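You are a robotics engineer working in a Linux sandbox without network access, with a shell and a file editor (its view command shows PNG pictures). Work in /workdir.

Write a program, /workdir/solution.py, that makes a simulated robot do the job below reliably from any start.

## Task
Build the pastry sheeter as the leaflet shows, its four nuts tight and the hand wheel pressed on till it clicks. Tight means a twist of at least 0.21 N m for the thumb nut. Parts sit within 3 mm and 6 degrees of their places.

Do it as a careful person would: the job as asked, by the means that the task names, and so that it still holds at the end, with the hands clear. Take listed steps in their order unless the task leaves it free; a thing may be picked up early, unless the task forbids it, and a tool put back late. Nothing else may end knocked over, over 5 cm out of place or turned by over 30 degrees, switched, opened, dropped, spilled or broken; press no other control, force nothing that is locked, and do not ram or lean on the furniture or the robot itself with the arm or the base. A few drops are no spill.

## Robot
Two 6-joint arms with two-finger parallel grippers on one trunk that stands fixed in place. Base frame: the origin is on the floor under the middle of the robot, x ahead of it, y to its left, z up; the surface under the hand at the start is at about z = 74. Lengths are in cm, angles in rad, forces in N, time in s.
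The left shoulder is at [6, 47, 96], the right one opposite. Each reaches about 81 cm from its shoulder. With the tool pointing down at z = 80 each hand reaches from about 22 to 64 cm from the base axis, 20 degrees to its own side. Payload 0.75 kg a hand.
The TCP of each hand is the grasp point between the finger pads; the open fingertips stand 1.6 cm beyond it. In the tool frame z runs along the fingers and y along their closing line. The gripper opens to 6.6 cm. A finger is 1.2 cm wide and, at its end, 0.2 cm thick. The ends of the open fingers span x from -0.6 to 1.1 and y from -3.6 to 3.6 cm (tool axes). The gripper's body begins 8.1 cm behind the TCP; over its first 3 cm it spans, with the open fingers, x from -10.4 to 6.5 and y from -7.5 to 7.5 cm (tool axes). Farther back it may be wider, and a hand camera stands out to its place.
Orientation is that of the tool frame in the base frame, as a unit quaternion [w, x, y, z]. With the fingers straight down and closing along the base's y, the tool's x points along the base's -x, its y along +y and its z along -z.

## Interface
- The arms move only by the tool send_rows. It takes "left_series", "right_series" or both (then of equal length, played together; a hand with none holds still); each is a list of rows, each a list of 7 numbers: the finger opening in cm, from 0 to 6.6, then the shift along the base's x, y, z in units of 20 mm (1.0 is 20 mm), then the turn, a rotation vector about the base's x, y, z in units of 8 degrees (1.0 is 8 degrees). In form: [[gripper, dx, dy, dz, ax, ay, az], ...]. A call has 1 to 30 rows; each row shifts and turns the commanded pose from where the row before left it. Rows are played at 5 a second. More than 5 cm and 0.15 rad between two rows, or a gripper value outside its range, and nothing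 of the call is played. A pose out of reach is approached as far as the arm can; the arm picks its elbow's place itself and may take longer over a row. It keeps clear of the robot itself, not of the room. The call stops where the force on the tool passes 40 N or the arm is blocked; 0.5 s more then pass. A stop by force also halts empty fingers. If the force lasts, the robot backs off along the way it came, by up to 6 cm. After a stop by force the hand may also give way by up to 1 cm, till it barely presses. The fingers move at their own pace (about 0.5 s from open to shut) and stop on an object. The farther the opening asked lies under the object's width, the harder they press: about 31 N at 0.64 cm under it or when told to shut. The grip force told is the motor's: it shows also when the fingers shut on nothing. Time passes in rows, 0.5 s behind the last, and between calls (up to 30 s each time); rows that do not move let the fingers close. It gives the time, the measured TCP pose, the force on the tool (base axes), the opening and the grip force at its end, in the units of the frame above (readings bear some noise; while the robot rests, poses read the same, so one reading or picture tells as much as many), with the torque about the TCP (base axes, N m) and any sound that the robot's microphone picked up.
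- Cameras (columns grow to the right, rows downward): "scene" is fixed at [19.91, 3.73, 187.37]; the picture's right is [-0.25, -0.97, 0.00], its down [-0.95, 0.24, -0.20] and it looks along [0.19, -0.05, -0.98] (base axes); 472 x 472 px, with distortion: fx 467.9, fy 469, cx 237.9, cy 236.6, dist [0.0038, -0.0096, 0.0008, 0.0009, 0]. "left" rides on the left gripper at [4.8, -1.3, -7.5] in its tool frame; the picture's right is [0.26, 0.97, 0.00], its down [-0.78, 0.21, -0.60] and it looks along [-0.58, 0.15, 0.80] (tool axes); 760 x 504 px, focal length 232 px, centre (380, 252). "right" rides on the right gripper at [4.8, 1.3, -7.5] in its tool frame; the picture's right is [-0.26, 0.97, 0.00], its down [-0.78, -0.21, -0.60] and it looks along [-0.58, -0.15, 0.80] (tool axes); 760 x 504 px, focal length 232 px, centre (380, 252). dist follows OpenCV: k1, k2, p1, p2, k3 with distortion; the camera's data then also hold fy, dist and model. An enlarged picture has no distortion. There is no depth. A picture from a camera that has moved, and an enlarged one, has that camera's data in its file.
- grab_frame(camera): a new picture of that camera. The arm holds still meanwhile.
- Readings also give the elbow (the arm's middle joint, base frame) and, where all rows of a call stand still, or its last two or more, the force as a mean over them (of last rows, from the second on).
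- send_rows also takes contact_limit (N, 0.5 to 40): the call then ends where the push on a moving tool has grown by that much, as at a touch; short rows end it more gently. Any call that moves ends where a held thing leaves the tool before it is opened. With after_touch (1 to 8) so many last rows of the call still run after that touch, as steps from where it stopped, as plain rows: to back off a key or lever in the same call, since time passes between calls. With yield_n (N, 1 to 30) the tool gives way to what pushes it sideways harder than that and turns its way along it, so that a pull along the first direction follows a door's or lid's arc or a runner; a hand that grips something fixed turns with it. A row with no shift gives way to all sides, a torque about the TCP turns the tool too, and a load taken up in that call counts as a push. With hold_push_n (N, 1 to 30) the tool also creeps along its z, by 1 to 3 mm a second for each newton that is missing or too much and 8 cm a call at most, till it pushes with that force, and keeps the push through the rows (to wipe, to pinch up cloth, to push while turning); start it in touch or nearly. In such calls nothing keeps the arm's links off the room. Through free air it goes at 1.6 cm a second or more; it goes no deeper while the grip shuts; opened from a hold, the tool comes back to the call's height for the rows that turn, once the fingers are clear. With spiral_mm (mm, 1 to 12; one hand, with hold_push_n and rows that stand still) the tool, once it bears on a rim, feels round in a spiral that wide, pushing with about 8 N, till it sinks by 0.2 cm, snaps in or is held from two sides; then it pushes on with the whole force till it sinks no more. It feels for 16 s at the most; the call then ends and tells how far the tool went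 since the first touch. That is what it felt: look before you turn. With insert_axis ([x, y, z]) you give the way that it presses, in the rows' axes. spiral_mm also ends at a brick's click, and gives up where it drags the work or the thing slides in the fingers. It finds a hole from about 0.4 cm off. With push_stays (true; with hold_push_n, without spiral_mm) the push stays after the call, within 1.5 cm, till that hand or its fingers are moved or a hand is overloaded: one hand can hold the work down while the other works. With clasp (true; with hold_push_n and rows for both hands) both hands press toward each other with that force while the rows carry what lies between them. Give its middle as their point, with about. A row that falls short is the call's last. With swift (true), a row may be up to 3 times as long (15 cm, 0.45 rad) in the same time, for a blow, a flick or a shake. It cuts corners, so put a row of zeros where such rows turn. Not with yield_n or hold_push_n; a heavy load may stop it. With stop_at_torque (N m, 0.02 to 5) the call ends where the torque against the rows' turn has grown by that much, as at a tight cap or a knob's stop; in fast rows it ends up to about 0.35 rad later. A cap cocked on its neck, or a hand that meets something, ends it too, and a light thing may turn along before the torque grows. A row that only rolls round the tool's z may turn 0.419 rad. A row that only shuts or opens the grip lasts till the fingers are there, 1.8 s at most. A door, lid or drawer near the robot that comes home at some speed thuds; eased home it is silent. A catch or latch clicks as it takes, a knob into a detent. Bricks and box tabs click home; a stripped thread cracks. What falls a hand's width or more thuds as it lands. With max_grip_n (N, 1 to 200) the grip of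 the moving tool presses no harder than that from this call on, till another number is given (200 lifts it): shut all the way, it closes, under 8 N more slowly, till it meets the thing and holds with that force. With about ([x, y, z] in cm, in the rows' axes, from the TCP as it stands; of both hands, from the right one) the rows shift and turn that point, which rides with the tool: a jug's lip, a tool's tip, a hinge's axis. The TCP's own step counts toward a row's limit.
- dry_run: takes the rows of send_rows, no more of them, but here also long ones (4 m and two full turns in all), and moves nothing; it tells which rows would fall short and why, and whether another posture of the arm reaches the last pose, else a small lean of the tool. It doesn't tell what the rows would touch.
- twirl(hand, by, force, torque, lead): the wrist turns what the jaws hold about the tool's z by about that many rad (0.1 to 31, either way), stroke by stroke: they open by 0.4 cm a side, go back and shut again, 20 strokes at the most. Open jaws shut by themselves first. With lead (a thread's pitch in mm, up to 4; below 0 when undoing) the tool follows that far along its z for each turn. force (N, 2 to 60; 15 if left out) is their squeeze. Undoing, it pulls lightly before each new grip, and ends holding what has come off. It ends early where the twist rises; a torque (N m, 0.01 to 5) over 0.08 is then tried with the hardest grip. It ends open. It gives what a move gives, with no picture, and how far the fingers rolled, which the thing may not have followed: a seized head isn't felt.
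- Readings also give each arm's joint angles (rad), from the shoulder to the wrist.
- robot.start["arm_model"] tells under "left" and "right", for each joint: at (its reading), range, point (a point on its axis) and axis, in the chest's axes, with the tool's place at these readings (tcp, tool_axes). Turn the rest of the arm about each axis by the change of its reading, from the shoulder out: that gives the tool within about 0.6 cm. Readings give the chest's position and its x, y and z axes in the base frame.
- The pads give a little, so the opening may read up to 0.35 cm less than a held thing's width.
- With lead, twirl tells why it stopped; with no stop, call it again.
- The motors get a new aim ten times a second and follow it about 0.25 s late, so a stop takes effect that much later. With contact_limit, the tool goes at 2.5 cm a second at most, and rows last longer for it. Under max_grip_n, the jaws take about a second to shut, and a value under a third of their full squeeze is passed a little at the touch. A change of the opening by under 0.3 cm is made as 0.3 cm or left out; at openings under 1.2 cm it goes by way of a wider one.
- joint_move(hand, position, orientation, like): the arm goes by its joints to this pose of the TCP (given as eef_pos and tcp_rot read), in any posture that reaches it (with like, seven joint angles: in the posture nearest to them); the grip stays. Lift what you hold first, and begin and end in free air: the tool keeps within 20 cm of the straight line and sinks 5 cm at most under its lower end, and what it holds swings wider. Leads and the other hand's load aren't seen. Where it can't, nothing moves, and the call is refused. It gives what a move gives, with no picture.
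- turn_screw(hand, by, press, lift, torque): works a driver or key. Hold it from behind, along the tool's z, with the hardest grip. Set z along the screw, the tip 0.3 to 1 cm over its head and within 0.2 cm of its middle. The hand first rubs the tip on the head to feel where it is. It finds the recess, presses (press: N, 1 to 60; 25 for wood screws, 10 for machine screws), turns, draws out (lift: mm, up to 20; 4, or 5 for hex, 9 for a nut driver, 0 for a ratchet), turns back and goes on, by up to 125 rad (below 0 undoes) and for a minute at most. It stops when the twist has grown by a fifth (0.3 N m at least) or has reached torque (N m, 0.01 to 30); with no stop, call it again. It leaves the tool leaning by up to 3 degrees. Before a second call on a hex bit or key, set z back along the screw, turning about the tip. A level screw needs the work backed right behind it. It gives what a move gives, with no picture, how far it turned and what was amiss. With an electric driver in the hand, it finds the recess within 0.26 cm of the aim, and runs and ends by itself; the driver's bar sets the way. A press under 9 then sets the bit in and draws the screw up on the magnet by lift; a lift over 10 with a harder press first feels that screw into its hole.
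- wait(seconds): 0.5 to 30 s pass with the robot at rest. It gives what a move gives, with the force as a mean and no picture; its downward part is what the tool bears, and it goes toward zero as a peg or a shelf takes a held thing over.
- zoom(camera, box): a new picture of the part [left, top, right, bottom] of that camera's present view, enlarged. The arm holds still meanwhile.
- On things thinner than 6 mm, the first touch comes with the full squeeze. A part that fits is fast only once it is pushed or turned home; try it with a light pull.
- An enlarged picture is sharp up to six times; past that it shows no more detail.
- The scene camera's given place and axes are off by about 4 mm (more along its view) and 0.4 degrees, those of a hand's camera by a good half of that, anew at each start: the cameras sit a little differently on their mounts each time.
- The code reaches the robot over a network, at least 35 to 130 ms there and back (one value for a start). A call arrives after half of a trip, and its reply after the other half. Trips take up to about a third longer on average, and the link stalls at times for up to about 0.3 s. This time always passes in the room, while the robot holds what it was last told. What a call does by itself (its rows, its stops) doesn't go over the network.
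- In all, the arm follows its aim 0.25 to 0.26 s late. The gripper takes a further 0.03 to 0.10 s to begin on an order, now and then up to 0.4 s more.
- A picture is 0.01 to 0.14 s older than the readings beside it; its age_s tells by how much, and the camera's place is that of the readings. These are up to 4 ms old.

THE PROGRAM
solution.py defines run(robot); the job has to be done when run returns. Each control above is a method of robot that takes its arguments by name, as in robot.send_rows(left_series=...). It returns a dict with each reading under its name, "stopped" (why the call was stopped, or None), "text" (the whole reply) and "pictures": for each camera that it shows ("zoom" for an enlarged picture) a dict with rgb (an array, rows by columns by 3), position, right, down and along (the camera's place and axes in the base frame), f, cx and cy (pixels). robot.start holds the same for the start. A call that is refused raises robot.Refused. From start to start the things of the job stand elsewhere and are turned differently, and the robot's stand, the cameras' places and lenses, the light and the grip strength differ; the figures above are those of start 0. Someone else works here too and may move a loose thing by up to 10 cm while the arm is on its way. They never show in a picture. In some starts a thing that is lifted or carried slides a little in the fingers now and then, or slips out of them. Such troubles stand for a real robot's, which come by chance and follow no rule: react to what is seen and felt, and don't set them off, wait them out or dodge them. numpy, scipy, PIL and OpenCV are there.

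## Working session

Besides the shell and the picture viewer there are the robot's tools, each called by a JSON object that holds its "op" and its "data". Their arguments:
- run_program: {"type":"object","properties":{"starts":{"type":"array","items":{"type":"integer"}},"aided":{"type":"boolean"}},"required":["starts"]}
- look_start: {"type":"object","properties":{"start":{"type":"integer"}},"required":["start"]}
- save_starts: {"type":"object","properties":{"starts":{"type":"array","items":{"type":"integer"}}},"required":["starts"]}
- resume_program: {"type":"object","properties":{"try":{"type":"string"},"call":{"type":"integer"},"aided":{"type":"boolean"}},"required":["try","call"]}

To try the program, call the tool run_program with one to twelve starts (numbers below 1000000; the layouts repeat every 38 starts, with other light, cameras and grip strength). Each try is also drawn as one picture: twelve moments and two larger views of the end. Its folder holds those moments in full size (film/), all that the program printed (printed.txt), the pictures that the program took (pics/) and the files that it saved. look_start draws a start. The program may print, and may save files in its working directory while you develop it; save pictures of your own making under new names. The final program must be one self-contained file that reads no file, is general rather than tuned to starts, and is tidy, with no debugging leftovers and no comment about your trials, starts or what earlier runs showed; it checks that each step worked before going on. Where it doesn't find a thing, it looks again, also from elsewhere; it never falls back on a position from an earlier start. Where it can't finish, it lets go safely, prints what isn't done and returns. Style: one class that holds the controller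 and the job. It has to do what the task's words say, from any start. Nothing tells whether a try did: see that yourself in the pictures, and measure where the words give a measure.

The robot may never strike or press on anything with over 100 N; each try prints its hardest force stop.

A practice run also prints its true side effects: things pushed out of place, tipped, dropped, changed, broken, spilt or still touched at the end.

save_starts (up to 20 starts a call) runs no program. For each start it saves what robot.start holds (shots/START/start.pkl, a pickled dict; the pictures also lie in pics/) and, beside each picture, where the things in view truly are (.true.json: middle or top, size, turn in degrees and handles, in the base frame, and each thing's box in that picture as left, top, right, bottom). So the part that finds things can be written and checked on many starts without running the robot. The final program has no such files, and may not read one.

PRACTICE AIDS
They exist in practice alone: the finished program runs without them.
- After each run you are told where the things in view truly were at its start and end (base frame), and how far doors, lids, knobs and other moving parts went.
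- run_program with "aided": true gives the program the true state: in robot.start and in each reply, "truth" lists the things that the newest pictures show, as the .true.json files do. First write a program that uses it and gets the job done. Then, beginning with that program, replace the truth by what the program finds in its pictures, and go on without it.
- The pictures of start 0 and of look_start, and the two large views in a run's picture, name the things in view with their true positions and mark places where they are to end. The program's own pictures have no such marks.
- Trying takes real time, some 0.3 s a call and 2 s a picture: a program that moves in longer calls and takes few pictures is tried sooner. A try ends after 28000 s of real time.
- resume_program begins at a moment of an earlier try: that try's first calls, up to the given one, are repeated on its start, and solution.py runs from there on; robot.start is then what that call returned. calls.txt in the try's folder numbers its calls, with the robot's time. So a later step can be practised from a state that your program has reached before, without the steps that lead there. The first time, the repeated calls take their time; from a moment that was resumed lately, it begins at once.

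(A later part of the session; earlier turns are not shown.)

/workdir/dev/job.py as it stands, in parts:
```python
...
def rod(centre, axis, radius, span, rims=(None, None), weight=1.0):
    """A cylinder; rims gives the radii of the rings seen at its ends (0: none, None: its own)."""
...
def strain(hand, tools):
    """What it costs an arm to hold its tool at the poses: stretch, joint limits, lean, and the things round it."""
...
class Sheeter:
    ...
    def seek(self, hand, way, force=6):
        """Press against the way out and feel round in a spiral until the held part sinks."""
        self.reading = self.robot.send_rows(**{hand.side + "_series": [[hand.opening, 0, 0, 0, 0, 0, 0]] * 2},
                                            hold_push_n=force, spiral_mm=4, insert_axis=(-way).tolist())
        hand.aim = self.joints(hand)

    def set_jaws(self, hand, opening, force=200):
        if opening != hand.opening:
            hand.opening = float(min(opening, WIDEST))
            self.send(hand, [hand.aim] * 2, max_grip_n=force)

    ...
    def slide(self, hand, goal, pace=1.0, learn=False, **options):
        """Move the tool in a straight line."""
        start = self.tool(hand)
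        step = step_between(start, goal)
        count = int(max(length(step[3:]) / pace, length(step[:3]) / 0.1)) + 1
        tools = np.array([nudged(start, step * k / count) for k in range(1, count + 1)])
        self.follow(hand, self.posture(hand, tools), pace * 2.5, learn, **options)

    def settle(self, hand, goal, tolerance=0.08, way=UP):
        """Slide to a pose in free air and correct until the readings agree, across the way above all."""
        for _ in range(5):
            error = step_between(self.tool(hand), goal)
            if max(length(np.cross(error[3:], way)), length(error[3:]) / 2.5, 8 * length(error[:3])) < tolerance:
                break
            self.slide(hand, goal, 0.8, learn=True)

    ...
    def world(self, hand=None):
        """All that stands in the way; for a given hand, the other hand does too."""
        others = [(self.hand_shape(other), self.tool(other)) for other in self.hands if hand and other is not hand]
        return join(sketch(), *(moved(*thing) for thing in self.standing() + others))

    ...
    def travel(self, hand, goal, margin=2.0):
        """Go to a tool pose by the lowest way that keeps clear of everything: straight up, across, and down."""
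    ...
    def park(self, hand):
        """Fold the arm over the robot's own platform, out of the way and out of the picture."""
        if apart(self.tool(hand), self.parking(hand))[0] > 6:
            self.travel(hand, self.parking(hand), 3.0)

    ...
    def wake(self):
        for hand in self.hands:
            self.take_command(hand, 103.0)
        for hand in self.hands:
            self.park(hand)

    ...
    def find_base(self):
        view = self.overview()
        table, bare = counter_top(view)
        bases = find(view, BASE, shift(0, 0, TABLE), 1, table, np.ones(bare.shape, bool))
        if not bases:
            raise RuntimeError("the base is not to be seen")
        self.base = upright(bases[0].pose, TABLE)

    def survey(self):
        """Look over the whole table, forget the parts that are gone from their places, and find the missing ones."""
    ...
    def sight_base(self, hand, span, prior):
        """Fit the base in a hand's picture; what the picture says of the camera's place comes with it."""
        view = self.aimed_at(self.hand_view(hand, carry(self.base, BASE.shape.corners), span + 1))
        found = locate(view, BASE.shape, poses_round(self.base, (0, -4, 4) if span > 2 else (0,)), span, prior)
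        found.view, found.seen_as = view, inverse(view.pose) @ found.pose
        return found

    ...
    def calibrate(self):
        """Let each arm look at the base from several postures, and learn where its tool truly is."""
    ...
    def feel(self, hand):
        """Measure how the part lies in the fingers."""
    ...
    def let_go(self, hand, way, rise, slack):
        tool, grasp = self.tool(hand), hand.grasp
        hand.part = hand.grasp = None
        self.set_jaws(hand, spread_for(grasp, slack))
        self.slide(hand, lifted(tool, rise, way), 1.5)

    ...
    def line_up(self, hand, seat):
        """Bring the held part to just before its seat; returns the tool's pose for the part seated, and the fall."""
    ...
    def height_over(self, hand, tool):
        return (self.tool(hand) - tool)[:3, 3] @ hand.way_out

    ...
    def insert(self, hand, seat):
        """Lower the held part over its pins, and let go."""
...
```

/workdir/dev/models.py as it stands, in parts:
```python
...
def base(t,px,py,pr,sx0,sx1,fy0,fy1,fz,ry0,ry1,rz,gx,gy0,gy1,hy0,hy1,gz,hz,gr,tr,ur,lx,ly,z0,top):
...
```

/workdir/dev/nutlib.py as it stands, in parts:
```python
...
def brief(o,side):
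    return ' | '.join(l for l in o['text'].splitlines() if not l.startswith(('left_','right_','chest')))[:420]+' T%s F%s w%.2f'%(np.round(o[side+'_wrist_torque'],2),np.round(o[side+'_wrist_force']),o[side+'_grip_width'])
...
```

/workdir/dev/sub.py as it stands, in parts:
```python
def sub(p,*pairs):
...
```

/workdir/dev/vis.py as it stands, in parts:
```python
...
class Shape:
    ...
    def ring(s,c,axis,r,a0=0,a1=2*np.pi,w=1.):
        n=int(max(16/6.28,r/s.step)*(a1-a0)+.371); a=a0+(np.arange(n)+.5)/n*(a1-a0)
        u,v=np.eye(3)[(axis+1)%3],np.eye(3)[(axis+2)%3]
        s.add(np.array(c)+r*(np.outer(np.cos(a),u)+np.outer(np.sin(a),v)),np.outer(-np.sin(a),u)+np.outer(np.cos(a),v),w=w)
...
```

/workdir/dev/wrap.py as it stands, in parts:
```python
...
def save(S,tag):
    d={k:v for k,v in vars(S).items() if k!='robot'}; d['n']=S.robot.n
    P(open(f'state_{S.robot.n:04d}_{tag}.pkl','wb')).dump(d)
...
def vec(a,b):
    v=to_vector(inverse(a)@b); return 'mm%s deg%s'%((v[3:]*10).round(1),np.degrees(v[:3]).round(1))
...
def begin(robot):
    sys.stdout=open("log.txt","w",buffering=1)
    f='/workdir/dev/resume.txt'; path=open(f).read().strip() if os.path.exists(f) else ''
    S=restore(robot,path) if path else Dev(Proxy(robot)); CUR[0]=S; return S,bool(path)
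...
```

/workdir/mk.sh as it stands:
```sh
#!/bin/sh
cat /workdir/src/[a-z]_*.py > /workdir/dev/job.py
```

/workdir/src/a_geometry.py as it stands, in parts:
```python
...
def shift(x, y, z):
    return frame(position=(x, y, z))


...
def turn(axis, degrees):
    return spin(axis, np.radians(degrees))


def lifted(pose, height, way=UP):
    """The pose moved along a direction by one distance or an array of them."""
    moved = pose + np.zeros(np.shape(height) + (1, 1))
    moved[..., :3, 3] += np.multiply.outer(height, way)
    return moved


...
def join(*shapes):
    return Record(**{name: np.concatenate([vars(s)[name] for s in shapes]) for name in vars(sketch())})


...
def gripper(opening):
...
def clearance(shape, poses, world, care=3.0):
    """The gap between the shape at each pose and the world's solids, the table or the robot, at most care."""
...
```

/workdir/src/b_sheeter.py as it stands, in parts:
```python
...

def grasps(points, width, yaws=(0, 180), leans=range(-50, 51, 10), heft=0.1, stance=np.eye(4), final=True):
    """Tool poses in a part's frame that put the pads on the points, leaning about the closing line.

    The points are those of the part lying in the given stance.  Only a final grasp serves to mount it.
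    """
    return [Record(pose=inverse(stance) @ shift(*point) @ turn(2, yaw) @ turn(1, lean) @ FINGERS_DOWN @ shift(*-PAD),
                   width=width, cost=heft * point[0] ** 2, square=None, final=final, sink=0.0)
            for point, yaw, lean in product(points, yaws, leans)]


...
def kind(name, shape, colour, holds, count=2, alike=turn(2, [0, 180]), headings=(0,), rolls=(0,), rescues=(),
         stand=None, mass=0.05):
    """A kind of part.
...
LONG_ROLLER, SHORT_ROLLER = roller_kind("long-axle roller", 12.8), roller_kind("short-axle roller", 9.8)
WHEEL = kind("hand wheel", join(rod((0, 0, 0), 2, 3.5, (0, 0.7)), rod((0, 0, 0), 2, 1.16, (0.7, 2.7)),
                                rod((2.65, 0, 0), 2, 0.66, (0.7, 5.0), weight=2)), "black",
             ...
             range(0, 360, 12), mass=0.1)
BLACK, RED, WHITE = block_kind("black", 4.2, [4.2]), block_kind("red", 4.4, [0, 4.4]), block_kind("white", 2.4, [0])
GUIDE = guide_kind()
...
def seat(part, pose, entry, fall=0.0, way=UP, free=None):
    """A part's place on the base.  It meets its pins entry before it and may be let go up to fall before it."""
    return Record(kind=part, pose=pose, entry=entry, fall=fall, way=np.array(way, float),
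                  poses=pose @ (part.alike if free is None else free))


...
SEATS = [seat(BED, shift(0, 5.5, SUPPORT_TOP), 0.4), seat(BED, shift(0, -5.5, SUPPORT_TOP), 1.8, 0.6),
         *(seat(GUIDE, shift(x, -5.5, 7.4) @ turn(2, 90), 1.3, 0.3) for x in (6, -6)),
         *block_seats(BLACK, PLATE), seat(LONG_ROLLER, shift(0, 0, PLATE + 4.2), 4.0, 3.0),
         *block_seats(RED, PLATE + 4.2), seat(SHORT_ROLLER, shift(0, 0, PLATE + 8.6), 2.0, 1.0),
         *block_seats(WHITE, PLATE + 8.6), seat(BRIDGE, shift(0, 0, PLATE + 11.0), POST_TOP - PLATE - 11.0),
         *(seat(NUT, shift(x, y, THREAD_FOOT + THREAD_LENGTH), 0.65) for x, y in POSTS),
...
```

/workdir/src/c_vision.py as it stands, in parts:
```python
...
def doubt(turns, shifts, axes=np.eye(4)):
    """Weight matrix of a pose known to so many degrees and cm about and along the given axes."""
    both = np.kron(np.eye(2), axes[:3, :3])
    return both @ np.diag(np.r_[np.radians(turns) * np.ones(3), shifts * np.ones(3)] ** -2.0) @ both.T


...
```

```bash
cd /workdir; cat src/g_choosing.py src/h_job.py; cat dev/main_flow.py; cat dev/tplan.py; cat dev/lg.sh
```

```text
    # ------------------------------------------------------------ choosing

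    def seat_site(self, seat):
        way = self.base[:3, :3] @ seat.way
        return site(self.base @ seat.poses, self.world(), LEAVING, seat.entry, seat.fall, way)

    def free_spots(self, part, stance):
        """Poses in which a kind of part would have room on the bare table."""
        free = self.bare.copy()
        for shape, pose in self.standing():
            free[footprint(shape, pose)] = False
        room = CELL * cv2.distanceTransform(np.pad(free, 1).astype(np.uint8), cv2.DIST_L2, 5)[1:-1, 1:-1]
        spots = np.array([shift(x, y, TABLE) for x, y in GROUND[::8, ::8][room[::8, ::8] > 1.5]]).reshape(-1, 1, 4, 4)
        poses = (spots @ turn(2, np.arange(0, 360, 30)) @ stance).reshape(-1, 4, 4)
        return poses[room[cell_of(carry(poses, part.shape.dots))].min(1) > 0.7]

    def holds(self, part, world):
        """The hands and grasps that may take a part, each with its site (None for the grasp that holds it now)."""
        holder = self.holder(part)
        if holder:
            return [(part, holder, holder.grasp, None)]
        place = site(part.pose @ part.kind.alike, world, TAKING)
        rescues = part.kind.rescues if part.kind.name in self.fallen else []
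        return [(part, hand, grasp, place) for hand in self.hands for grasp in part.kind.grasps + rescues]

    def machine_before(self, seat):
        """The machine as it will stand when a seat is to be filled."""
        earlier = SEATS[:[other is seat for other in SEATS].index(True)]
        return join(moved(BASE.shape, self.base), *(moved(s.kind.shape, self.base @ s.pose) for s in earlier))

    def plan(self, parts, seat, ahead=False):
        """The best way to bring one of the parts to its seat: a pick, and a meeting if one grasp will not do.

        With ahead, the seat's turn has not come, and the part is only to be laid ready for it.
        """
        goal, world, spots = self.seat_site(seat), self.world(), self.free_spots(seat.kind, np.eye(4))
        picks = [hold for part in parts for hold in self.holds(part, world)]
        pick_costs = np.array([rough_pick(*pick) for pick in picks])
        if ahead:
            goal.world = self.machine_before(seat)
            world = join(world, goal.world)

        def detour(grasp):
            """What it costs if the next grasp only stands a fallen part up."""
            return 3 * RELAY if grasp.square is None and not grasp.final else HOPELESS

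        def direct(*pick):
            plan = exact_pick(*pick)
            plan.cost += approach(plan.hand, plan.grasp, goal).cost if plan.cost < HOPELESS else 0
            return plan

        def relayed(pick, taker, take):
            plan = exact_pick(*pick)
            plan.cost += RELAY + take.cost + min(approach(taker, take, goal).cost, detour(plan.grasp))
            if plan.cost < HOPELESS:
                both = seat.kind, plan.hand, plan.grasp, taker, take, world
                plan.meeting = meeting_on_table(*both, spots) if take.sink or not seat.kind.stand else None
                if not (plan.meeting or ahead or take.sink or taker is plan.hand):
                    plan.meeting = meeting_in_air(*both)
                plan.cost += plan.meeting.cost / 2 if plan.meeting else HOPELESS
            return plan

        rough = [site_strain(hand, grasp, goal).min() if grasp.final and not ahead else HOPELESS
                 for _, hand, grasp, _ in picks]
        best = cheapest(picks, pick_costs + rough, direct)
        takes = [(hand, grasp) for hand in self.hands for grasp in seat.kind.grasps if grasp.final]
        rough = (pick_costs[:, None] + [RELAY + take.cost for _, take in takes]
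                 + np.minimum.outer([detour(pick[2]) for pick in picks], [site_strain(*take, goal).min() for take in takes]))
        pairs = np.argwhere(rough < (best.cost - 1 if best else HOPELESS))
        other = cheapest([(picks[i], *takes[j]) for i, j in pairs], rough[tuple(pairs.T)], relayed, 6)
        return min((plan for plan in (best, other) if plan), key=lambda plan: plan.cost, default=None)

    def pick_cost(self, part, world):
        picks = self.holds(part, world)
        best = cheapest(picks, [rough_pick(*pick) for pick in picks], exact_pick)
        return best.cost if best else HOPELESS

    # ------------------------------------------------------------ handling a part

    def make_room(self, hand):
        for other in self.hands:
            if other is not hand and not other.part:
                self.park(other)

    def lose(self, part, why):
        """Forget a part that is not where it should be."""
        self.misses.append((part.kind.name, part.pose[:2, 3]))
        self.forget(part)
        raise RuntimeError(f"the {part.kind.name} {why}")

    def sight(self, hand, part, span):
        """Measure a part that rests, or that the other hand holds, from close by."""
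        view, shape = self.close_view(hand, part, span + 0.7), part.kind.shape
        if self.holder(part):
            found = locate(view, shape, part.pose[None], span, doubt(2, 0.4))
            if found.score < 0.3:
                raise RuntimeError(f"the {part.kind.name} is not to be seen in the other hand")
        else:
            headings = (0,) if span < 2 else range(0, 360, 12) if part.kind is WHEEL else (0, -6, 6)
            found = make_out(view, part.kind, part.pose, span) if part.unsure else locate(
                view, shape, poses_round(part.pose, headings), span, doubt((0.5, 0.5, 10), (2, 2, 0.15)))
            if found.score < 0.4:
                self.lose(part, "is not where it was")
        part.pose, part.unsure, part.doubt = found.pose, False, 0.0

    def grips(self, hand, grasp):
        return abs(self.width(hand) - grasp.width) < (0.6 if grasp.square is None else 1.6) and self.width(hand) > 0.5

    def feel(self, hand):
        """Measure how the part lies in the fingers."""
        part, grasp = hand.part, hand.grasp
        if not self.grips(hand, grasp):
            raise RuntimeError(f"the {part.kind.name} is not in the fingers")
        part.pose = self.tool(hand) @ inverse(grasp.pose)
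        for span, tilts in ((0.9, [0, -7, 7]), (2.5, range(-35, 36, 7))):
            view = self.close_view(hand, part, span + 0.6)
            if grasp.square is None:
                poses = view.tool @ shift(*PAD) @ turn(1, tilts) @ shift(*-PAD) @ inverse(grasp.pose)
                prior = doubt((0.8, 6, 0.8), (0.6, 0.1, 0.6), view.tool)
            else:
                poses, prior = view.tool @ inverse(np.array([grasp.pose, grasp.square])), doubt(10, 0.6)
            found = locate(view, part.kind.shape, poses, span, prior, view.tool[:3, ::2].T)
            if found.score > (0.45 if span < 1 else 0.3):
                hand.grasp = Record(**{**vars(grasp), "pose": inverse(found.pose) @ view.tool, "cost": 0.0})
                part.pose = found.pose
                return
        raise RuntimeError(f"the {part.kind.name} lies oddly in the fingers")

    def pick(self, hand, part, pose, grasp):
        """Take a part from where it rests, or from the other hand; pose is the one that the grasp refers to.

        If the part lies otherwise than was thought, it is left for a new choice of grasp.
        """
        part.pose, giver = pose, self.holder(part)
        way = -(pose @ grasp.pose)[:3, 2] if giver else UP
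        self.make_room(hand)
        self.set_jaws(hand, spread_for(grasp, 1.2))
        self.travel(hand, lifted(pose @ grasp.pose, 5.0, way))
        hand.way_out = way
        self.sight(hand, part, 1.0 if giver else 3.0)
        if not giver and (np.array(apart(pose, part.pose)) > (1.5, 8)).any():
            return
        self.slide(hand, lifted(part.pose @ grasp.pose, 2.6, way), learn=True)
        self.sight(hand, part, 0.6)
        tool = part.pose @ grasp.pose
        self.settle(hand, lifted(tool, 2.0, way), 0.12, way)
        self.slide(hand, lifted(tool, 0.5, way))
        if apart(self.tool(hand), tool)[0] > 1.1:
            raise RuntimeError(f"the fingers do not get round the {part.kind.name}")
        self.settle(hand, tool, 0.1, way)
        if grasp.sink:
            self.slide(hand, lifted(tool, -grasp.sink))
        self.set_jaws(hand, 0.0)
        if not self.grips(hand, grasp):
            self.set_jaws(hand, spread_for(grasp, 1.2))
            if not giver:
                self.fallen.add(part.kind.name)
                self.lose(part, "was not between the fingers")
            raise RuntimeError(f"the fingers missed the {part.kind.name}")
        hand.part, hand.grasp = part, Record(**{**vars(grasp), "pose": inverse(part.pose) @ self.tool(hand)})
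        hand.way_out = UP
        if giver:
            self.let_go(giver, -self.tool(giver)[:3, 2], 5.0, 1.2)
        else:
            self.slide(hand, lifted(self.tool(hand), 3.0), 1.5)
        self.feel(hand)

    def let_go(self, hand, way, rise, slack):
        tool, grasp = self.tool(hand), hand.grasp
        hand.part = hand.grasp = None
        self.set_jaws(hand, spread_for(grasp, slack))
        self.slide(hand, lifted(tool, rise, way), 1.5)

    def set_down(self, hand, spot, measure=True):
        """Put the held part on the table."""
        self.make_room(hand)
        part, pose = hand.part, spot.pose
        self.travel(hand, lifted(pose @ hand.grasp.pose, 3.0))
        if measure:
            self.feel(hand)
        tool = lifted(pose @ hand.grasp.pose, max(spot.fall - 0.3, 0))
        self.slide(hand, lifted(tool, 0.6), learn=measure)
        self.slide(hand, lifted(tool, 0.05))
        part.pose, part.unsure = pose, not measure or hand.grasp.square is not None
        self.let_go(hand, UP, 4.0, 0.6)

    def put_away(self, hand):
        """Put the held part on the nearest free spot, in whichever stance suits the grasp."""
        held = hand.part.kind
        stance = min(held.stances[bool(held.stand):], key=lambda stance: (stance @ hand.grasp.pose)[2, 2])
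        poses = self.free_spots(held, stance)
        costs = strain(hand, poses @ hand.grasp.pose) + length(poses[:, :3, 3] - self.tool(hand)[:3, 3], axis=1) / 10
        way = approach(hand, hand.grasp, site(poses[np.argsort(costs)[:40:5]], self.world(), LEAVING, fall=1.5))
        if way.pose is None:
            raise RuntimeError(f"there is no room for the {held.name}")
        self.fallen.add(held.name)
        self.set_down(hand, way, measure=False)

    def hand_over(self, hand, meeting):
        self.make_room(hand)
        self.travel(hand, meeting.pose @ hand.grasp.pose)
        self.feel(hand)
        self.pick(meeting.taker, hand.part, hand.part.pose @ meeting.turn, meeting.take)

    # ------------------------------------------------------------ mounting a part

    def line_up(self, hand, seat):
        """Bring the held part to just before its seat; returns the tool's pose for the part seated, and the fall."""
        self.make_room(hand)
        place = self.seat_site(seat)
        way = approach(hand, hand.grasp, place)
        local = inverse(self.base) @ way.pose
        self.travel(hand, lifted(way.pose @ hand.grasp.pose, seat.entry + 1.5, place.way))
        hand.way_out = place.way
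        for _ in range(3):
            base = self.sight_base(hand, 0.3, doubt((0.05, 0.05, 0.06), 0.025))
            if base.score < 0.2 and base.seen > 100:
                raise RuntimeError("the base is not where it was")
            self.feel(hand)
            tool = base.pose @ local @ hand.grasp.pose
            error = step_between(self.tool(hand), tool)
            self.slide(hand, lifted(tool, seat.entry + 0.8, place.way), learn=True)
            if length(np.cross(error[3:], place.way)) < 0.4 and length(error[:3]) < 0.04:
                break
        self.settle(hand, lifted(tool, seat.entry + 0.25, place.way), way=place.way)
        return tool, way.fall

    def height_over(self, hand, tool):
        return (self.tool(hand) - tool)[:3, 3] @ hand.way_out

    def lower(self, hand, tool, seat, end):
        """Move the held part along its pins to a height over its seat, feeling for the holes where it bears."""
        searches = 0
        while self.height_over(hand, tool) > end + 0.2:
            height = self.height_over(hand, tool)
            goal = max(height - (0.9 if height > seat.entry - 2 else 2.5), end - 0.1)
            self.slide(hand, lifted(tool, goal, hand.way_out), 0.6)
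            if self.height_over(hand, tool) > goal + 0.3:
                if self.height_over(hand, tool) < min(end + 0.8, seat.fall + 0.3):
                    return
                if searches == 3:
                    raise RuntimeError(f"the {hand.part.kind.name} does not go on")
                self.seek(hand, hand.way_out)
                searches += 1

    def insert(self, hand, seat):
        """Lower the held part over its pins, and let go."""
        part = hand.part
        tool, fall = self.line_up(hand, seat)
        self.lower(hand, tool, seat, fall)
        part.pose, part.seat = self.base @ seat.pose, seat
        self.let_go(hand, UP, max(4.0, seat.entry + 1 - self.height_over(hand, tool)), 0.6)
        self.check_seated(hand, part)

    def check_seated(self, hand, part):
        """A part that stayed above its seat counts as loose again, where it is."""
        heights = np.arange(0, part.seat.entry + 0.5, 0.5)
        poses = lifted(part.pose, heights, self.base[:3, :3] @ part.seat.way)
        view = self.aimed_at(self.hand_view(hand, carry(poses[[0, -1]], part.kind.shape.corners).reshape(-1, 3)), part)
        found = locate(view, part.kind.shape, poses, 0.3, doubt(3, 0.4))
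        if found.score < 0.3:
            self.fallen.add(part.kind.name)
            self.lose(part, "is not on its seat")
        if found.pose[2, 3] - part.pose[2, 3] > 0.25 or (np.array(apart(found.pose, part.pose)) > (0.45, 5)).any():
            part.pose, part.seat = found.pose, None

    def mount(self, seat):
        """Bring a part to its seat, by way of another grasp if need be."""
        for _ in range(10):
            if any(part.seat is seat for part in self.parts):
                return
            held = [hand.part for hand in self.hands if hand.part]
            if not held and not any(part.kind is seat.kind for part in self.loose()):
                self.sweep(seat.kind)
            parts = held or [part for part in self.loose() if part.kind is seat.kind]
            plan = self.plan(parts, seat) if parts and parts[0].kind is seat.kind else None
            if plan is None and held:
                self.put_away(self.holder(held[0]))
            elif plan is None:
                raise RuntimeError(f"no {seat.kind.name} is within reach")
            elif not held:
                self.pick(plan.hand, plan.part, plan.pose, plan.grasp)
            elif plan.meeting and plan.meeting.taker:
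                self.hand_over(plan.hand, plan.meeting)
            elif plan.meeting:
                self.set_down(plan.hand, plan.meeting)
            else:
                self.insert(plan.hand, seat)
        raise RuntimeError(f"the {seat.kind.name} does not get to its place")

    def fetch_ahead(self):
        """Bring nearer the parts that the growing machine would put out of reach."""
        for part in self.loose():
            seat = [seat for seat in SEATS if seat.kind is part.kind][-1]
            if part.kind.stand or self.pick_cost(part, self.machine_before(seat)) <= self.pick_cost(part, self.world()) + 4:
                continue
            for _ in range(4):
                plan = self.plan([part], seat, ahead=True)
                if plan and self.holder(part):
                    self.set_down(plan.hand, plan.meeting)
                    break
                if plan:
                    self.pick(plan.hand, part, plan.pose, plan.grasp)
            if self.holder(part):
                self.put_away(self.holder(part))

    # ------------------------------------------------------------ tightening a nut

    def thread_left(self, hand, nut):
        """Measure a nut on its post; returns how far it has still to go."""
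        foot = self.base @ lifted(nut.seat.pose, -THREAD_LENGTH)
        found = locate(self.close_view(hand, nut), NUT.shape, lifted(foot, np.arange(0, 1.5, 0.3)), 0.3,
                       doubt((3, 3, 20), (0.1, 0.1, 1)))
        if found.score < 0.3:
            self.fallen.add(NUT.name)
            self.lose(nut, "is not on its post")
        nut.pose = shift(*found.pose[:2, 3], max(found.pose[2, 3], foot[2, 3]))
        return nut.pose[2, 3] - foot[2, 3]

    def swing(self, stroke, nut, start, end):
        """Move the hand about the nut's axis between two angles of a stroke, following the thread."""
        angles = np.linspace(start, end, int(abs(end - start) / 0.28) + 2)[1:]
        tools = nut.pose @ spin(2, -angles) @ stroke.grasp
        tools[:, 2, 3] -= PITCH * angles / (2 * np.pi)
        self.follow(stroke.hand, self.posture(stroke.hand, tools))

    def screw(self, stroke, nut, twists, step):
        """Turn the gripped nut through a stroke, noting the twists, until it is tight or the fingers slip on it.

        Returns the angle and the highest twist that was reached, over the wrist's own friction.
        """
        hand, angle, peak = stroke.hand, 0.0, 0.0
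        while angle < stroke.arc and peak < TIGHT:
            idle = np.clip(np.median(twists[:20]), 0.02, 0.12)
            goal = min(angle + (0.1 if max(twists[-3:]) > idle + 0.12 else step), stroke.arc)
            self.swing(stroke, nut, angle, goal)
            angle, tool = goal, self.tool(hand)
            twists.append(tool[:3, 2] @ self.reading[hand.side + "_wrist_torque"] / tool[2, 2])
            peak = max(peak, np.mean(twists[-stroke.samples:]) - idle)
            if length((tool @ inverse(stroke.grasp) - nut.pose)[:2, 3]) > 0.4:
                break
        return angle, peak

    def tighten(self, nut):
        """Run a nut down its thread, stroke by stroke, until it is tight."""
        foot = shift(*nut.pose[:2, 3], TABLE + THREAD_FOOT)
        nut.pose, twists = lifted(foot, THREAD_LENGTH), [0.08]
        world = join(*(moved(shape, pose) for shape, pose in self.standing() if pose is not nut.pose))
        stroke = max((best_stroke(hand, foot, world) for hand in self.hands), key=lambda stroke: stroke.worth)
        if not stroke.worth:
            raise RuntimeError("no hand can turn the nut")
        hand, near_misses = stroke.hand, 0
        self.make_room(hand)
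        self.set_jaws(hand, NUT_OPENING)
        self.travel(hand, lifted(nut.pose @ stroke.grasp, 3.0))
        left = self.thread_left(hand, nut)
        self.settle(hand, lifted(nut.pose @ stroke.grasp, 1.8), 0.15)
        for _ in range(int(70 / stroke.arc)):
            self.settle(hand, nut.pose @ stroke.grasp, 0.12)
            self.set_jaws(hand, 0.0, 32)
            angle, peak = self.screw(stroke, nut, twists, 1.1 if left > 0.3 else 0.3)
            self.set_jaws(hand, NUT_OPENING)
            left = self.thread_left(hand, nut)
            near_misses += peak > LEAST_TIGHT and left < 0.22
            if left < 0.22 and (peak >= TIGHT or near_misses >= 3):
                nut.fast = True
                self.slide(hand, lifted(self.tool(hand), 4.0), 1.5)
                return
            self.swing(stroke, nut, angle, 0.0)
        raise RuntimeError("a thumb nut does not get tight")

    # ------------------------------------------------------------ the job

    def recover(self):
        """Draw the hands back, take stock of what they hold, and look at everything again."""
        for hand in self.hands:
            if hand.part and self.width(hand) < 0.5:
                self.fallen.add(hand.part.kind.name)
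                self.forget(hand.part)
                hand.part = hand.grasp = None
            if not (hand.part or hand.opening):
                self.set_jaws(hand, self.width(hand) + 1.2)
        for hand in sorted(self.hands, key=lambda hand: bool(hand.part)):
            if self.tool(hand)[2, 3] < 98:
                self.slide(hand, lifted(self.tool(hand), 4.0, hand.way_out))
            hand.way_out = UP
        for hand in self.hands:
            try:
                if hand.part:
                    self.feel(hand)
            except RuntimeError:
                self.put_away(hand)
        self.survey()
        for hand in self.hands:
            self.take_command(hand, TABLE)

    def persist(self, step, *arguments):
        """Do a step, and try again after each trouble."""
        for attempt in range(7):
            try:
                if attempt:
                    self.recover()
                return step(*arguments)
            except RuntimeError as trouble:
                reason = trouble
                print("trouble:", reason)
        raise RuntimeError(reason)
import sys; sys.path.insert(0,'/workdir/dev')
from wrap import *
def run(robot):
    s,resumed=begin(robot)
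    try:
        if not resumed:
            s.wake(); s.find_base(); s.calibrate(); s.survey(); save(s,'surveyed')
            s.persist(s.fetch_ahead)
        for seat in SEATS[:13]:
            if any(p.seat is seat for p in s.parts): continue
            s.persist(s.mount,seat)
        save(s,'end'); s.log('DONE')
    except Exception: traceback.print_exc(file=sys.stdout)
import sys,pickle,time,json,glob; sys.path.insert(0,'/workdir/dev')
from job import *
def load(s):
    import os
    f=f'/tmp/lay{s}.pkl'
    if not os.path.exists(f):
        S=load0(s); pickle.dump((S.base,S.bare,[(KINDS.index(p.kind) if 0 else [k.name for k in KINDS].index(p.kind.name),p.pose) for p in S.parts]),open(f,'wb'))
    S=Sheeter(Record(start=pickle.load(open(f'/workdir/shots/{s}/start.pkl','rb')))); S.base,S.bare,P=pickle.load(open(f,'rb'))
    S.parts=[Record(kind=KINDS[k],pose=T,seat=None,doubt=0.0,unsure=False) for k,T in P]; S.stands=[(p.kind.stand,p.pose) for p in S.parts if p.kind.stand]
    return S
def load0(s):
    st=pickle.load(open(f'/workdir/shots/{s}/start.pkl','rb')); S=Sheeter(Record(start=st))
    tr=json.load(open(f'/workdir/shots/{s}/pics/000_scene.true.json'))['things']
    key={'black':BLACK,'red ':RED,'white':WHITE,'long-':LONG_ROLLER,'short':SHORT_ROLLER,'bed':BED,'guide':GUIDE,'bridge':BRIDGE,'nut':NUT,'wheel':WHEEL}
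    S.base=shift(*tr[0]['centre'][:2],74)@turn(2,tr[0]['yaw'])
    for t in tr[1:]:
        k=next((v for n,v in key.items() if n in t['name']),None)
        if k is None: continue
        yaw=t['yaw']+(90 if k.name.endswith(('block','guide','roller')) else 0)
        T=shift(*t['centre'][:2],74)@k.stances[0]@turn(2,yaw)
        S.parts.append(Record(kind=k,pose=T,seat=None,doubt=0.0,unsure=False))
        if k.stand: S.stands.append((k.stand,T))
    p=st['pictures']['scene']; v=make_view(cv2.resize(p['rgb'],None,fx=3,fy=3),p['f']*3,(p['cx']*3,p['cy']*3),camera_pose(p))
    for f in glob.glob(f'/workdir/runs/0*_start{s}/scene.pkl')[-1:]: v=make_view(*pickle.load(open(f,'rb')))
    table,S.bare=counter_top(v)
    if not any(q.kind is WHEEL for q in S.parts):
        F=find(v,WHEEL,shift(0,0,74),1,table,np.ones(S.bare.shape,bool))
        if F and F[0].score>.4: S.parts.append(Record(kind=WHEEL,pose=upright(F[0].pose,74),seat=None,doubt=0.0,unsure=False))
    F=find(v,BASE,shift(0,0,74),1,table,np.ones(S.bare.shape,bool)); E=shift(*(S.base-F[0].pose)[:2,3],0) if F else np.eye(4); v.pose=E@v.pose
    for q in S.parts:
        if q.kind is WHEEL: q.pose=E@q.pose
    free=np.ones(S.bare.shape,bool)
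    for sh,T in S.standing(): free[cv2.dilate(footprint(sh,T).astype(np.uint8),np.ones((9,9)))>0]=False
    n=4-sum(q.kind is NUT for q in S.parts); table,_=counter_top(v)
    for f in find(v,NUT,shift(0,0,74),n,table,free):
        if f.score>.42: S.parts.append(Record(kind=NUT,pose=upright(f.pose,74),seat=None,doubt=0.0,unsure=False))
    S.map_table(v); return S
def desc(g):
    z=g.pose[:3,2]; return '%+.1f/%+.0f%s'%(carry(g.pose,PAD[None])[0,0],np.degrees(np.arcsin(z[0] if abs(z[1])<.01 else np.hypot(*z[:2]))),'*' if g.width==5.4 else '')
if __name__=='__main__':
  for s in map(int,sys.argv[1:]):
    S=load(s); out=[]; t0=time.time()
    for seat in SEATS:
        parts=[p for p in S.parts if p.kind is seat.kind and p.seat is None]
        if not parts: continue
        t=time.time(); P=S.plan(parts,seat)
        if P is None: out.append(seat.kind.name.split()[-1][:3].upper()+':NONE'); P=Record(part=parts[0])
        else:
            m=P.meeting; h,g=(m.taker,m.take) if m and m.taker else (P.hand,P.grasp); a=approach(h,g,S.seat_site(seat))
            if P.cost>7 or a.fall>2.5: out.append('%s %.0f %s%s%s%s'%(seat.kind.name[:2]+seat.kind.name.split()[-1][:2],P.cost,P.hand.side[0],desc(P.grasp),(' >%s%s%s'%('A' if m.taker else 'T',h.side[0],desc(g)) if m else ''),' f%.1f'%a.fall if a.fall else ''))
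        P.part.pose=S.base@seat.pose; P.part.seat=seat
    print(s,'%.0fs'%(time.time()-t0),' | '.join(out),flush=True)
#!/bin/sh
# compact log: lg.sh run [grep-v pattern] [tail]
grep -v '^ *\(File\|\^\|~\|self\.\|s\.\|try\|n=\|super\|raise\|save\|return\|Traceback\|if k\)' /workdir/runs/$1*/log.txt | grep -v "${2:-ZZZ}" | cut -c1-160 | tail -n ${3:-60}
```

```bash
cd /workdir; cat dev/sub.py; cat dev/nutlib.py | head -40; sh dev/lg.sh 031 ZZZ 40; ls runs | tail -12; ls runs/031_start14
```

```text
def sub(p,*pairs):
    p='/workdir/src/'+p if '/' not in p else p
    s=open(p).read()
    for a,b in pairs:
        if isinstance(a,tuple):
            i=s.index(a[0]); j=s.index(a[1],i) if a[1] else len(s); s=s[:i]+b+s[j:]
        else:
            assert a in s,(p,a); s=s.replace(a,b)
    open(p,'w').write(s)
from wrap import *
def brief(o,side):
    return ' | '.join(l for l in o['text'].splitlines() if not l.startswith(('left_','right_','chest')))[:420]+' T%s F%s w%.2f'%(np.round(o[side+'_wrist_torque'],2),np.round(o[side+'_wrist_force']),o[side+'_grip_width'])
def nut_height(s,h,part,seat):
    P=s.base@seat.pose
    view=s.aimed_at(s.hand_view(h,carry(lifted(P,np.array([0,1.4])),NUT.shape.corners).reshape(-1,3),1.0),part)
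    f=locate(view,NUT.shape,lifted(P,np.arange(0,1.5,.3)),0.3,doubt((3,3,20),(0.1,0.1,1)))
    d=step_between(P,f.pose); print('NUT mm',(d[3:]*10).round(1),'deg',np.degrees(d[:2]).round(1),'sc %.2f'%f.score); return f
1195 t2006 plan hand wheel 16s cost 8.6 right +0.0/+30 
    1200 sight hand whee sc 0.56 n 197 mm[-2.7 -5.   4.6] deg[ 0.2 -0.9 -3. ]
    1201 slide [ 0.3  1.5 -3.7] F[ 1. -1.  5.] d43.4
    1202 sight hand whee sc 0.50 n 199 mm[ 0.1 -0.6  0.1] deg[ 0.2 -0.6  0.2]
    1203 settle 1 mm[-0.   0.8  1.2] deg[-0.   0.3  0.3]
    1204 slide [-0.3  2.2 -0.7] F[ 2. -0.  5.] d43.4
    1207 settle 3 mm[ 0.6 -0.2  0.2] deg[0.1 0.2 0.2]
    1208 shut 2.28
    1209 slide [ 0.8  0.  -0.7] F[  5.   0. -10.] d43.4
    1210 feel hand whee sc 0.52 n 176 mm[-0.   0.3 -0.9] deg[ 0.4 -0.5  0.5]
    1214 sight_base base sc 0.49 n 180 mm[ 0.1  0.3 -0.3] deg[-0.  0. -0.]
    1215 feel hand whee sc 0.46 n 173 mm[ 0.  0. -0.] deg[ 0.1 -0.1  0.1]
    1216 slide [-1.9 -2.  -2.3] F[-7. -5.  6.] d42.4
    1220 settle 4 mm[-0.5 -0.4  0.3] deg[ 0.2 -0.1  0.1]
1220 t2056 [-0.05  0.87 -0.49] [ 0.01 -0.49 -0.87]
    1223 slide [ 0.4 -2.7 -0.3] F[-13. -13.   8.] d42.8
goal 2.0 at 2.27 F 12
    1224 slide [ 0.9 -5.4 -0.6] F[-15. -17.  10.] d42.9
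goal 1.7 at 2.25 F 16
    1225 slide [ 1.1 -7.9 -2.1] F[-19. -21.  10.] d43.0
goal 1.4 at 2.20 F 20
    1226 slide [ 1.3 -9.7 -4. ] F[-18. -21.  10.] d43.1
goal 1.1 at 2.08 F 20
    1227 feel hand whee sc 0.43 n 178 mm[-3.5 -1.5 -0.3] deg[-3.7  8.6  1.4]
    1228 feel hand whee sc 0.47 n 178 mm[8.6 1.7 1. ] deg[  4.6 -25.4   0.9]
held wheel mm[ 0.6  0.4 21. ] deg[ -2.7   8.3 -13.5]
023_start15
023_start19
024_start19
025_start19
026_start14
027_start14
028_start14
029_start14
030_start14
031_start14
032_start14
033_start14
calls.txt
film.png
log.txt
moves.pkl
ov
printed.txt
solution.py
state_1210_wheelheld.pkl
state_1220_lined.pkl
state_1228_pushed.pkl
```

```bash
cd /workdir; cat > /tmp/e.py <<'EOF'
import sys; sys.path.insert(0,'/workdir/dev')
from sub import sub
sub('b_sheeter.py',((('WHEEL = kind(','BLACK, RED, WHITE')),'''WHEEL = kind("hand wheel", hand_wheel(), "black", grasps([(0, 0, 2.0)], 2.35, range(0, 360, 15), range(-60, 61, 10)), 1,
             turn(2, [0]), range(0, 360, 12), mass=0.1)
'''),
('def grasps(points','''def hand_wheel():
    return join(rod((0, 0, 0), 2, 3.6, (0, 0.78)), ring((0, 0, 0), 2, 0.63),
                rod((0, 0, 0), 2, 1.2, (0.78, 2.8), (None, 0)), ring((0, 0, 3.0), 2, 1.0),
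                rod((2.7, 0, 0), 2, 0.7, (0.78, 4.8), (None, 0), 2), ring((2.7, 0, 5.1), 2, 0.4))


def grasps(points'''))
EOF
python3 /tmp/e.py; ./mk.sh; cat dev/wfit.py | head -30
cat > solution.py <<'EOF'
import sys; sys.path.insert(0,'/workdir/dev')
from nutlib import *
def run(robot):
    s,resumed=begin(robot)
    try:
        l,r=s.hands; part=r.part; seat=SEATS[17]
        s.feel(r)
        tool,_=s.line_up(r,seat); save(s,'lined')
        for g in (2.1,1.8,1.4):
            s.slide(r,lifted(tool,g,r.way_out),0.6); h=s.height_over(r,tool)
            print('goal %.1f at %.2f F %.0f'%(g,h,np.dot(s.reading['right_wrist_force'],r.way_out)))
            if h>g+.25: break
        s.feel(r)
        s.seek(r,r.way_out,10); print(brief(s.reading,'right'),'h %.2f'%s.height_over(r,tool)); s.feel(r); print('wheel',vec(s.base@seat.pose,part.pose))
        save(s,'sought')
        s.seek(r,r.way_out,28); print(brief(s.reading,'right'),'h %.2f'%s.height_over(r,tool)); print(s.reading['text']); s.feel(r); print('wheel',vec(s.base@seat.pose,part.pose))
        save(s,'pushed')
        s.let_go(r,-s.tool(r)[:3,2],5.0,0.6)
        s.sight_base(r,1.5,doubt(1,1))
        s.park(r)
    except Exception: traceback.print_exc(file=sys.stdout)
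EOF
python3 -c "
import sys; sys.path.insert(0,'dev'); import job"
```

```text
import sys,glob; sys.path.insert(0,'/workdir/dev')
from wrap import *
from scipy.optimize import minimize
s=restore(Record(start=None,Refused=None),glob.glob('/workdir/runs/031*/state*wheelheld.pkl')[0]); r=s.hands[1]
V=[]
for k in (1,2):
    *a,W=pickle.load(open(f'/workdir/dev/wheel/w{k}.pkl','rb')); v=make_view(*a)
    l=s.hands[0]; v.blockers=join(moved(gripper(2.3),inverse(v.pose)@W@r.grasp.pose),moved(sketch(planes=gripper(6.6).planes[-4:]-(0,0,0,.15),bounds=gripper(6.6).bounds[-4:]),inverse(l.mount@l.skew))); V.append((v,W))
f=glob.glob('/workdir/dev/wheel/*.json')[0]; p=json.load(open(f)); im=cv2.imread(f[:-4]+'png')[:,:,::-1]
v=make_view(im,p['f'],(p['cx'],p['cy']),r.mount@r.skew); g=gripper(2.3); v.blockers=moved(sketch(planes=g.planes[-4:]-(0,0,0,.15),bounds=g.bounds[-4:]),inverse(v.pose)); V.append((v,inverse(r.grasp.pose)))
def wheel(x):
    R,t,hr,hh,hc,cx,cr,ch,cc=x
    return join(rod((0,0,0),2,R,(0,t)),ring((0,0,0),2,0.63),rod((0,0,0),2,hr,(t,hh-hc),weight=2),ring((0,0,hh),2,hr-hc,weight=2),rod((cx,0,0),2,cr,(t,ch-cc)),ring((cx,0,ch),2,cr-cc))
def score(x,out=False):
    sh=wheel(x); F=[fit(v,sh,W,doubt(3,0.15 if k<2 else .3),(14,7,4,3)) for k,(v,W) in enumerate(V)]
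    if out: return F
    return sum(f.score*w for f,w in zip(F,(1,2,2)))
if __name__=='__main__':
  x=np.array([3.6,1.0,1.2,3.0,.15,2.75,.7,5.4,.3]); b=score(x)
  for st in (.1,.1,.05,.05,.025,.025,.012):
    for i in range(9):
        for sg in (1,-1):
            while True:
                y=x.copy(); y[i]+=sg*st; c=score(y)
                if c>b: x,b=y,c
                else: break
  print(x,b); os.chdir('/tmp')
  for k,(f,(v,W)) in enumerate(zip(score(x,True),V)): print(f.score,vec(W,f.pose)); overlay(v,wheel(x),f.pose,'w%d'%k)
```

{"op": "resume_program", "data": {"try": "031_start14", "call": 1210}}

```text
start 14: the program ran to its end; ended at 2082 s after 25 calls; force stops 1, the hardest at 40 N; side effects: none; picture: runs/034_start14/film.png
truly, at the start (base frame, cm): sheeter base middle [41.5, 3.1, 81.1], turned -87.0 degrees; black bearing block middle [26.4, -12.0, 76.1], turned -66.0 degrees; black bearing block middle [28.5, -17.5, 76.1], turned -90.0 degrees; red bearing block middle [26.7, -22.4, 76.2], turned -79.0 degrees; red bearing block middle [28.5, -27.5, 76.2], turned -90.0 degrees; white bearing block middle [28.4, -32.6, 75.2], turned -93.0 degrees; white bearing block middle [29.5, -37.1, 75.2], turned -93.0 degrees; long-axle roller middle [27.3, 32.3, 77.0], turned -176.0 degrees; short-axle roller middle [34.8, 34.3, 77.0], turned -176.0 degrees; steel dough bed middle [44.9, 33.5, 75.4], turned -92.0 degrees; yellow dough guide middle [49.2, -15.3, 74.9], turned 15.0 degrees; steel dough bed middle [53.9, 33.3, 75.4], turned -92.0 degrees; yellow dough guide middle [53.2, -12.9, 74.9], turned -177.0 degrees; bridge plate middle [40.7, -21.7, 75.5], turned -92.0 degrees; thumb nut middle [28.0, 11.9, 74.7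], turned 152.0 degrees; thumb nut middle [52.7, 18.0, 74.7], turned -82.0 degrees
truly, at the end (base frame, cm): sheeter base middle [41.5, 3.1, 81.1], turned -87.0 degrees; black bearing block middle [41.9, -5.7, 77.5], turned -87.0 degrees; black bearing block middle [41.1, 12.0, 77.5], turned -87.0 degrees; red bearing block middle [41.0, 11.9, 81.8], turned 93.0 degrees; red bearing block middle [41.9, -5.7, 81.8], turned 93.0 degrees; white bearing block middle [41.0, 12.0, 85.2], turned 93.0 degrees; white bearing block middle [41.9, -5.7, 85.2], turned 93.0 degrees; long-axle roller middle [41.5, 1.8, 79.6], turned 3.0 degrees; short-axle roller middle [41.4, 3.2, 83.9], turned 3.0 degrees; steel dough bed middle [36.1, 2.8, 81.2], turned 93.0 degrees; yellow dough guide middle [36.3, -3.1, 82.4], turned -87.0 degrees; steel dough bed middle [47.0, 3.4, 81.2], turned -87.0 degrees; yellow dough guide middle [35.7, 8.8, 82.4], turned -87.0 degrees; bridge plate middle [41.5, 3.2, 87.9], turned -87.0 degrees; thumb nut middle [43.9, 12.1, 87.7], turned 23.0 degrees; thumb nut middle [39.1, -5.8, 87.7], turned -67.0 degrees
```

```bash
cd /workdir; cut -c1-520 runs/034*/log.txt | grep -v '^left_\|^chest'; ls runs/034*/ov
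```

```text
    1211 feel hand whee sc 0.68 n 174 mm[ 0.1  0.6 -3.7] deg[-0.9  1.7 -0.4]
    1215 sight_base base sc 0.51 n 168 mm[ 0.2  0.5 -0.4] deg[-0.  0.  0.]
    1216 feel hand whee sc 0.55 n 173 mm[-0.  -0.1 -0.2] deg[-0.1  0.   0.2]
    1217 slide [ 1.9 -0.5  0.4] F[-10.  -5.   6.] d42.1
    1222 settle 5 mm[-0.6 -1.4  0.5] deg[ 0.2 -0.1  0. ]
    1223 slide [ 0.5 -0.6 -0.2] F[-8. -6.  6.] d42.4
goal 2.1 at 2.16 F 5
    1224 slide [ 0.6 -1.3  0. ] F[-11.  -8.   7.] d42.5
goal 1.8 at 1.94 F 8
    1225 slide [ 0.9 -4.9 -0.3] F[-14. -15.   8.] d42.7
goal 1.4 at 1.89 F 14
    1226 feel hand whee sc 0.56 n 172 mm[-0.2 -0.1  0.2] deg[-0.3  0.6  0.1]
   STOP 1227 send_rows stopped in row 2 (right hand): it sank and bears again, or is held from two sides; the commanded pos
    1227 SEEK [-1.2 10.4 -0.4] [-0.5 -0.7 -0.2]
clock: 2067.9 | right joints allow a turn about the tool's z of: [5.411, -0.524] | the right tool went since the first touch: [-0.1, 1.03, -0.01] | stops so far: 1, the hardest at 40 N | stopped in row 2 (right hand): it sank and bears again, or is held from two sides; the commanded pose is now the measured one T[-0.3  -0.22 -0.28] F[-3. -0.  2.] w2.28 h 0.84
    1228 feel hand whee sc 0.55 n 182 mm[-1.5 -0.7  0. ] deg[-1.8  3.9  0.6]
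wheel mm[-0.5  0.1  9. ] deg[ -1.5   4.2 -13.8]
   STOP 1229 send_rows stopped in row 2 (right hand): the force on the tool passed its limit at 40 N (the readings are from
   HEARD 1229 heard: snap
    1229 SEEK [-0.5  9.3  1.1] [-0.7  1.  -0.2]
clock: 2074.5 | right joints allow a turn about the tool's z of: [5.411, -0.698] | the right tool went since the first touch: [-0.06, 0.91, 0.13] | heard: snap | stops so far: 2, the hardest at 40 N | stopped in row 2 (right hand): the force on the tool passed its limit at 40 N (the readings are from after the stop); the commanded pose is now the measured one T[-0.4  -0.21 -0.37] F[2. 2. 1.] w2.28 h -0.09
clock: 2074.5
right_eef_pos: [41.49, -9.78, 80.25]
right_tcp_rot: [-0.319, 0.665, -0.571, -0.361]
right_wrist_force: [2.0, 1.6, 1.3]
right_mean force: [-9.61, -15.54, 6.93]
right_wrist_torque: [-0.4, -0.21, -0.37]
right_grip_width: 2.28
right_gripper_force: 32.6
right_joint angles: [0.497, 0.726, 0.0, 1.745, 1.445, 0.92, -2.339]
right_elbow: [27.43, -35.39, 114.5]
right joints allow a turn about the tool's z of: [5.411, -0.698]
the right tool went since the first touch: [-0.06, 0.91, 0.13]
heard: snap
stops so far: 2, the hardest at 40 N
stopped in row 2 (right hand): the force on the tool passed its limit at 40 N (the readings are from after the stop); the commanded pose is now the measured one
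    1230 feel hand whee sc 0.53 n 172 mm[1.3 0.5 0.4] deg[ 1.5 -3.7  0.1]
wheel mm[-0.1 -0.1 -0.1] deg[ -0.1  -0.3 -14.7]
    1233 sight_base base sc 0.59 n 217 mm[-0.1 -0.3  0.5] deg[-0.3  1.1  0.7]
1211_feel.jpg
1215_sight_base.jpg
1216_feel.jpg
1226_feel.jpg
1228_feel.jpg
1230_feel.jpg
1233_sight_base.jpg
```

View /workdir/runs/034_start14/film.png

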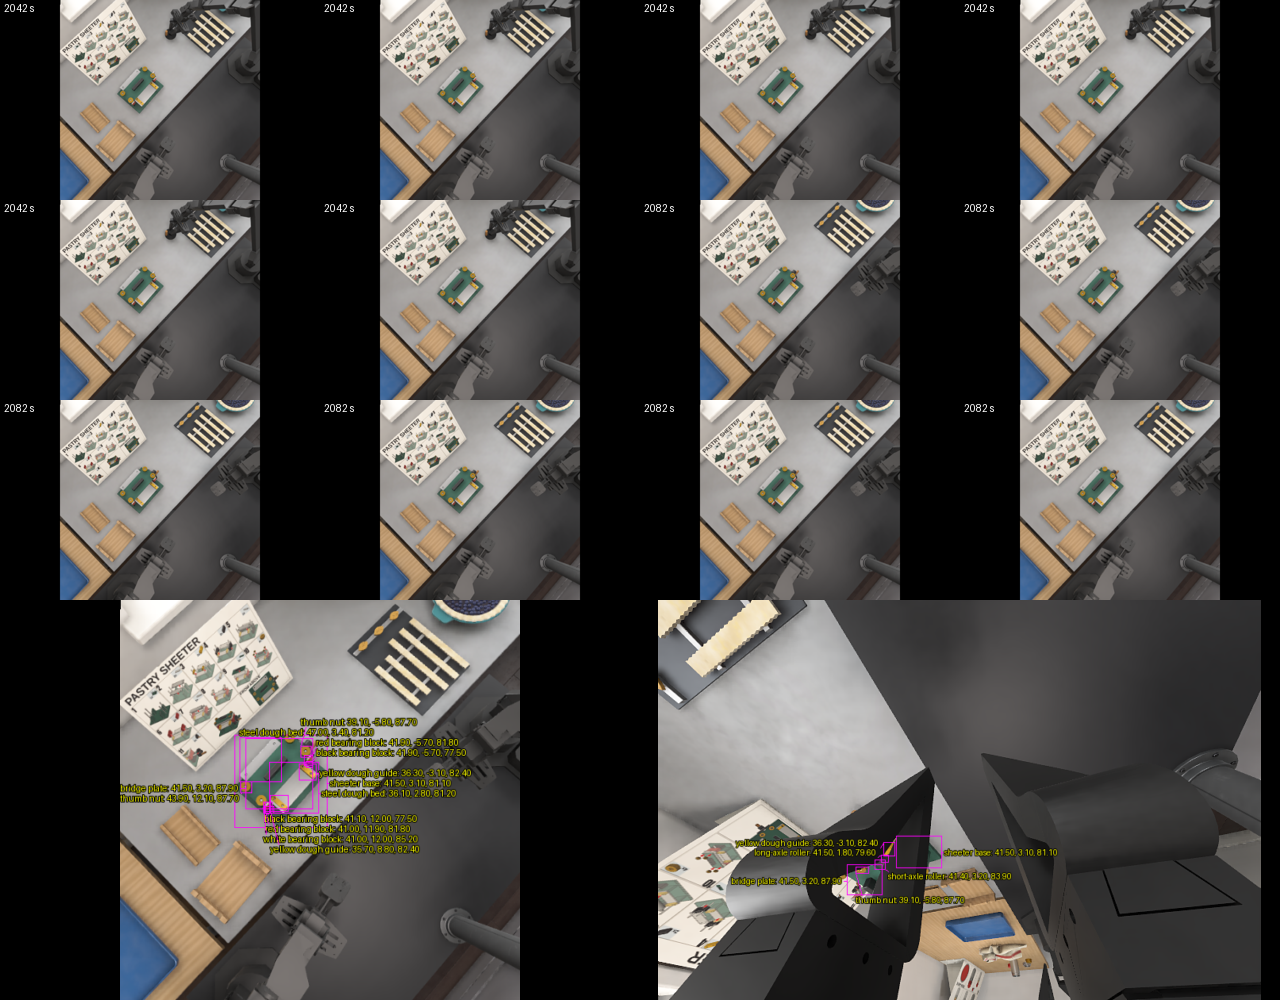

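```bash
cd /workdir; mv dev/resume.txt dev/resume_wheel.txt; cat > solution.py <<'EOF'
import sys; sys.path.insert(0,'/workdir/dev')
from nutlib import *
def run(robot):
    s,resumed=begin(robot)
    try:
        print(robot.start['truth'])
        s.wake(); s.find_base(); s.calibrate(); s.survey(); save(s,'surveyed')
        l,r=s.hands
        s.set_jaws(r,0.0)
        opts=[s.base@shift(10,-10.5,2.1)@turn(2,a)@FINGERS_DOWN for a in (0,90,180,270)]
        print([(float(strain(r,t)),clearance(gripper(0),t[None],s.world())) for t in opts])
        t=min(opts,key=lambda t:strain(r,t)+100*(clearance(gripper(0),t[None],s.world())[0]<.2))
        s.travel(r,lifted(t,3)); s.settle(r,t,0.15)
        for d in np.arange(0.5,5,0.4):
            s.slide(r,lifted(t,d,s.base[:3,1]))
            if length(s.reading['right_wrist_force'])>30: break
        s.slide(r,t); s.slide(r,lifted(t,4)); s.park(r)
    except Exception: traceback.print_exc(file=sys.stdout)
EOF
```

```text
(no output)
```

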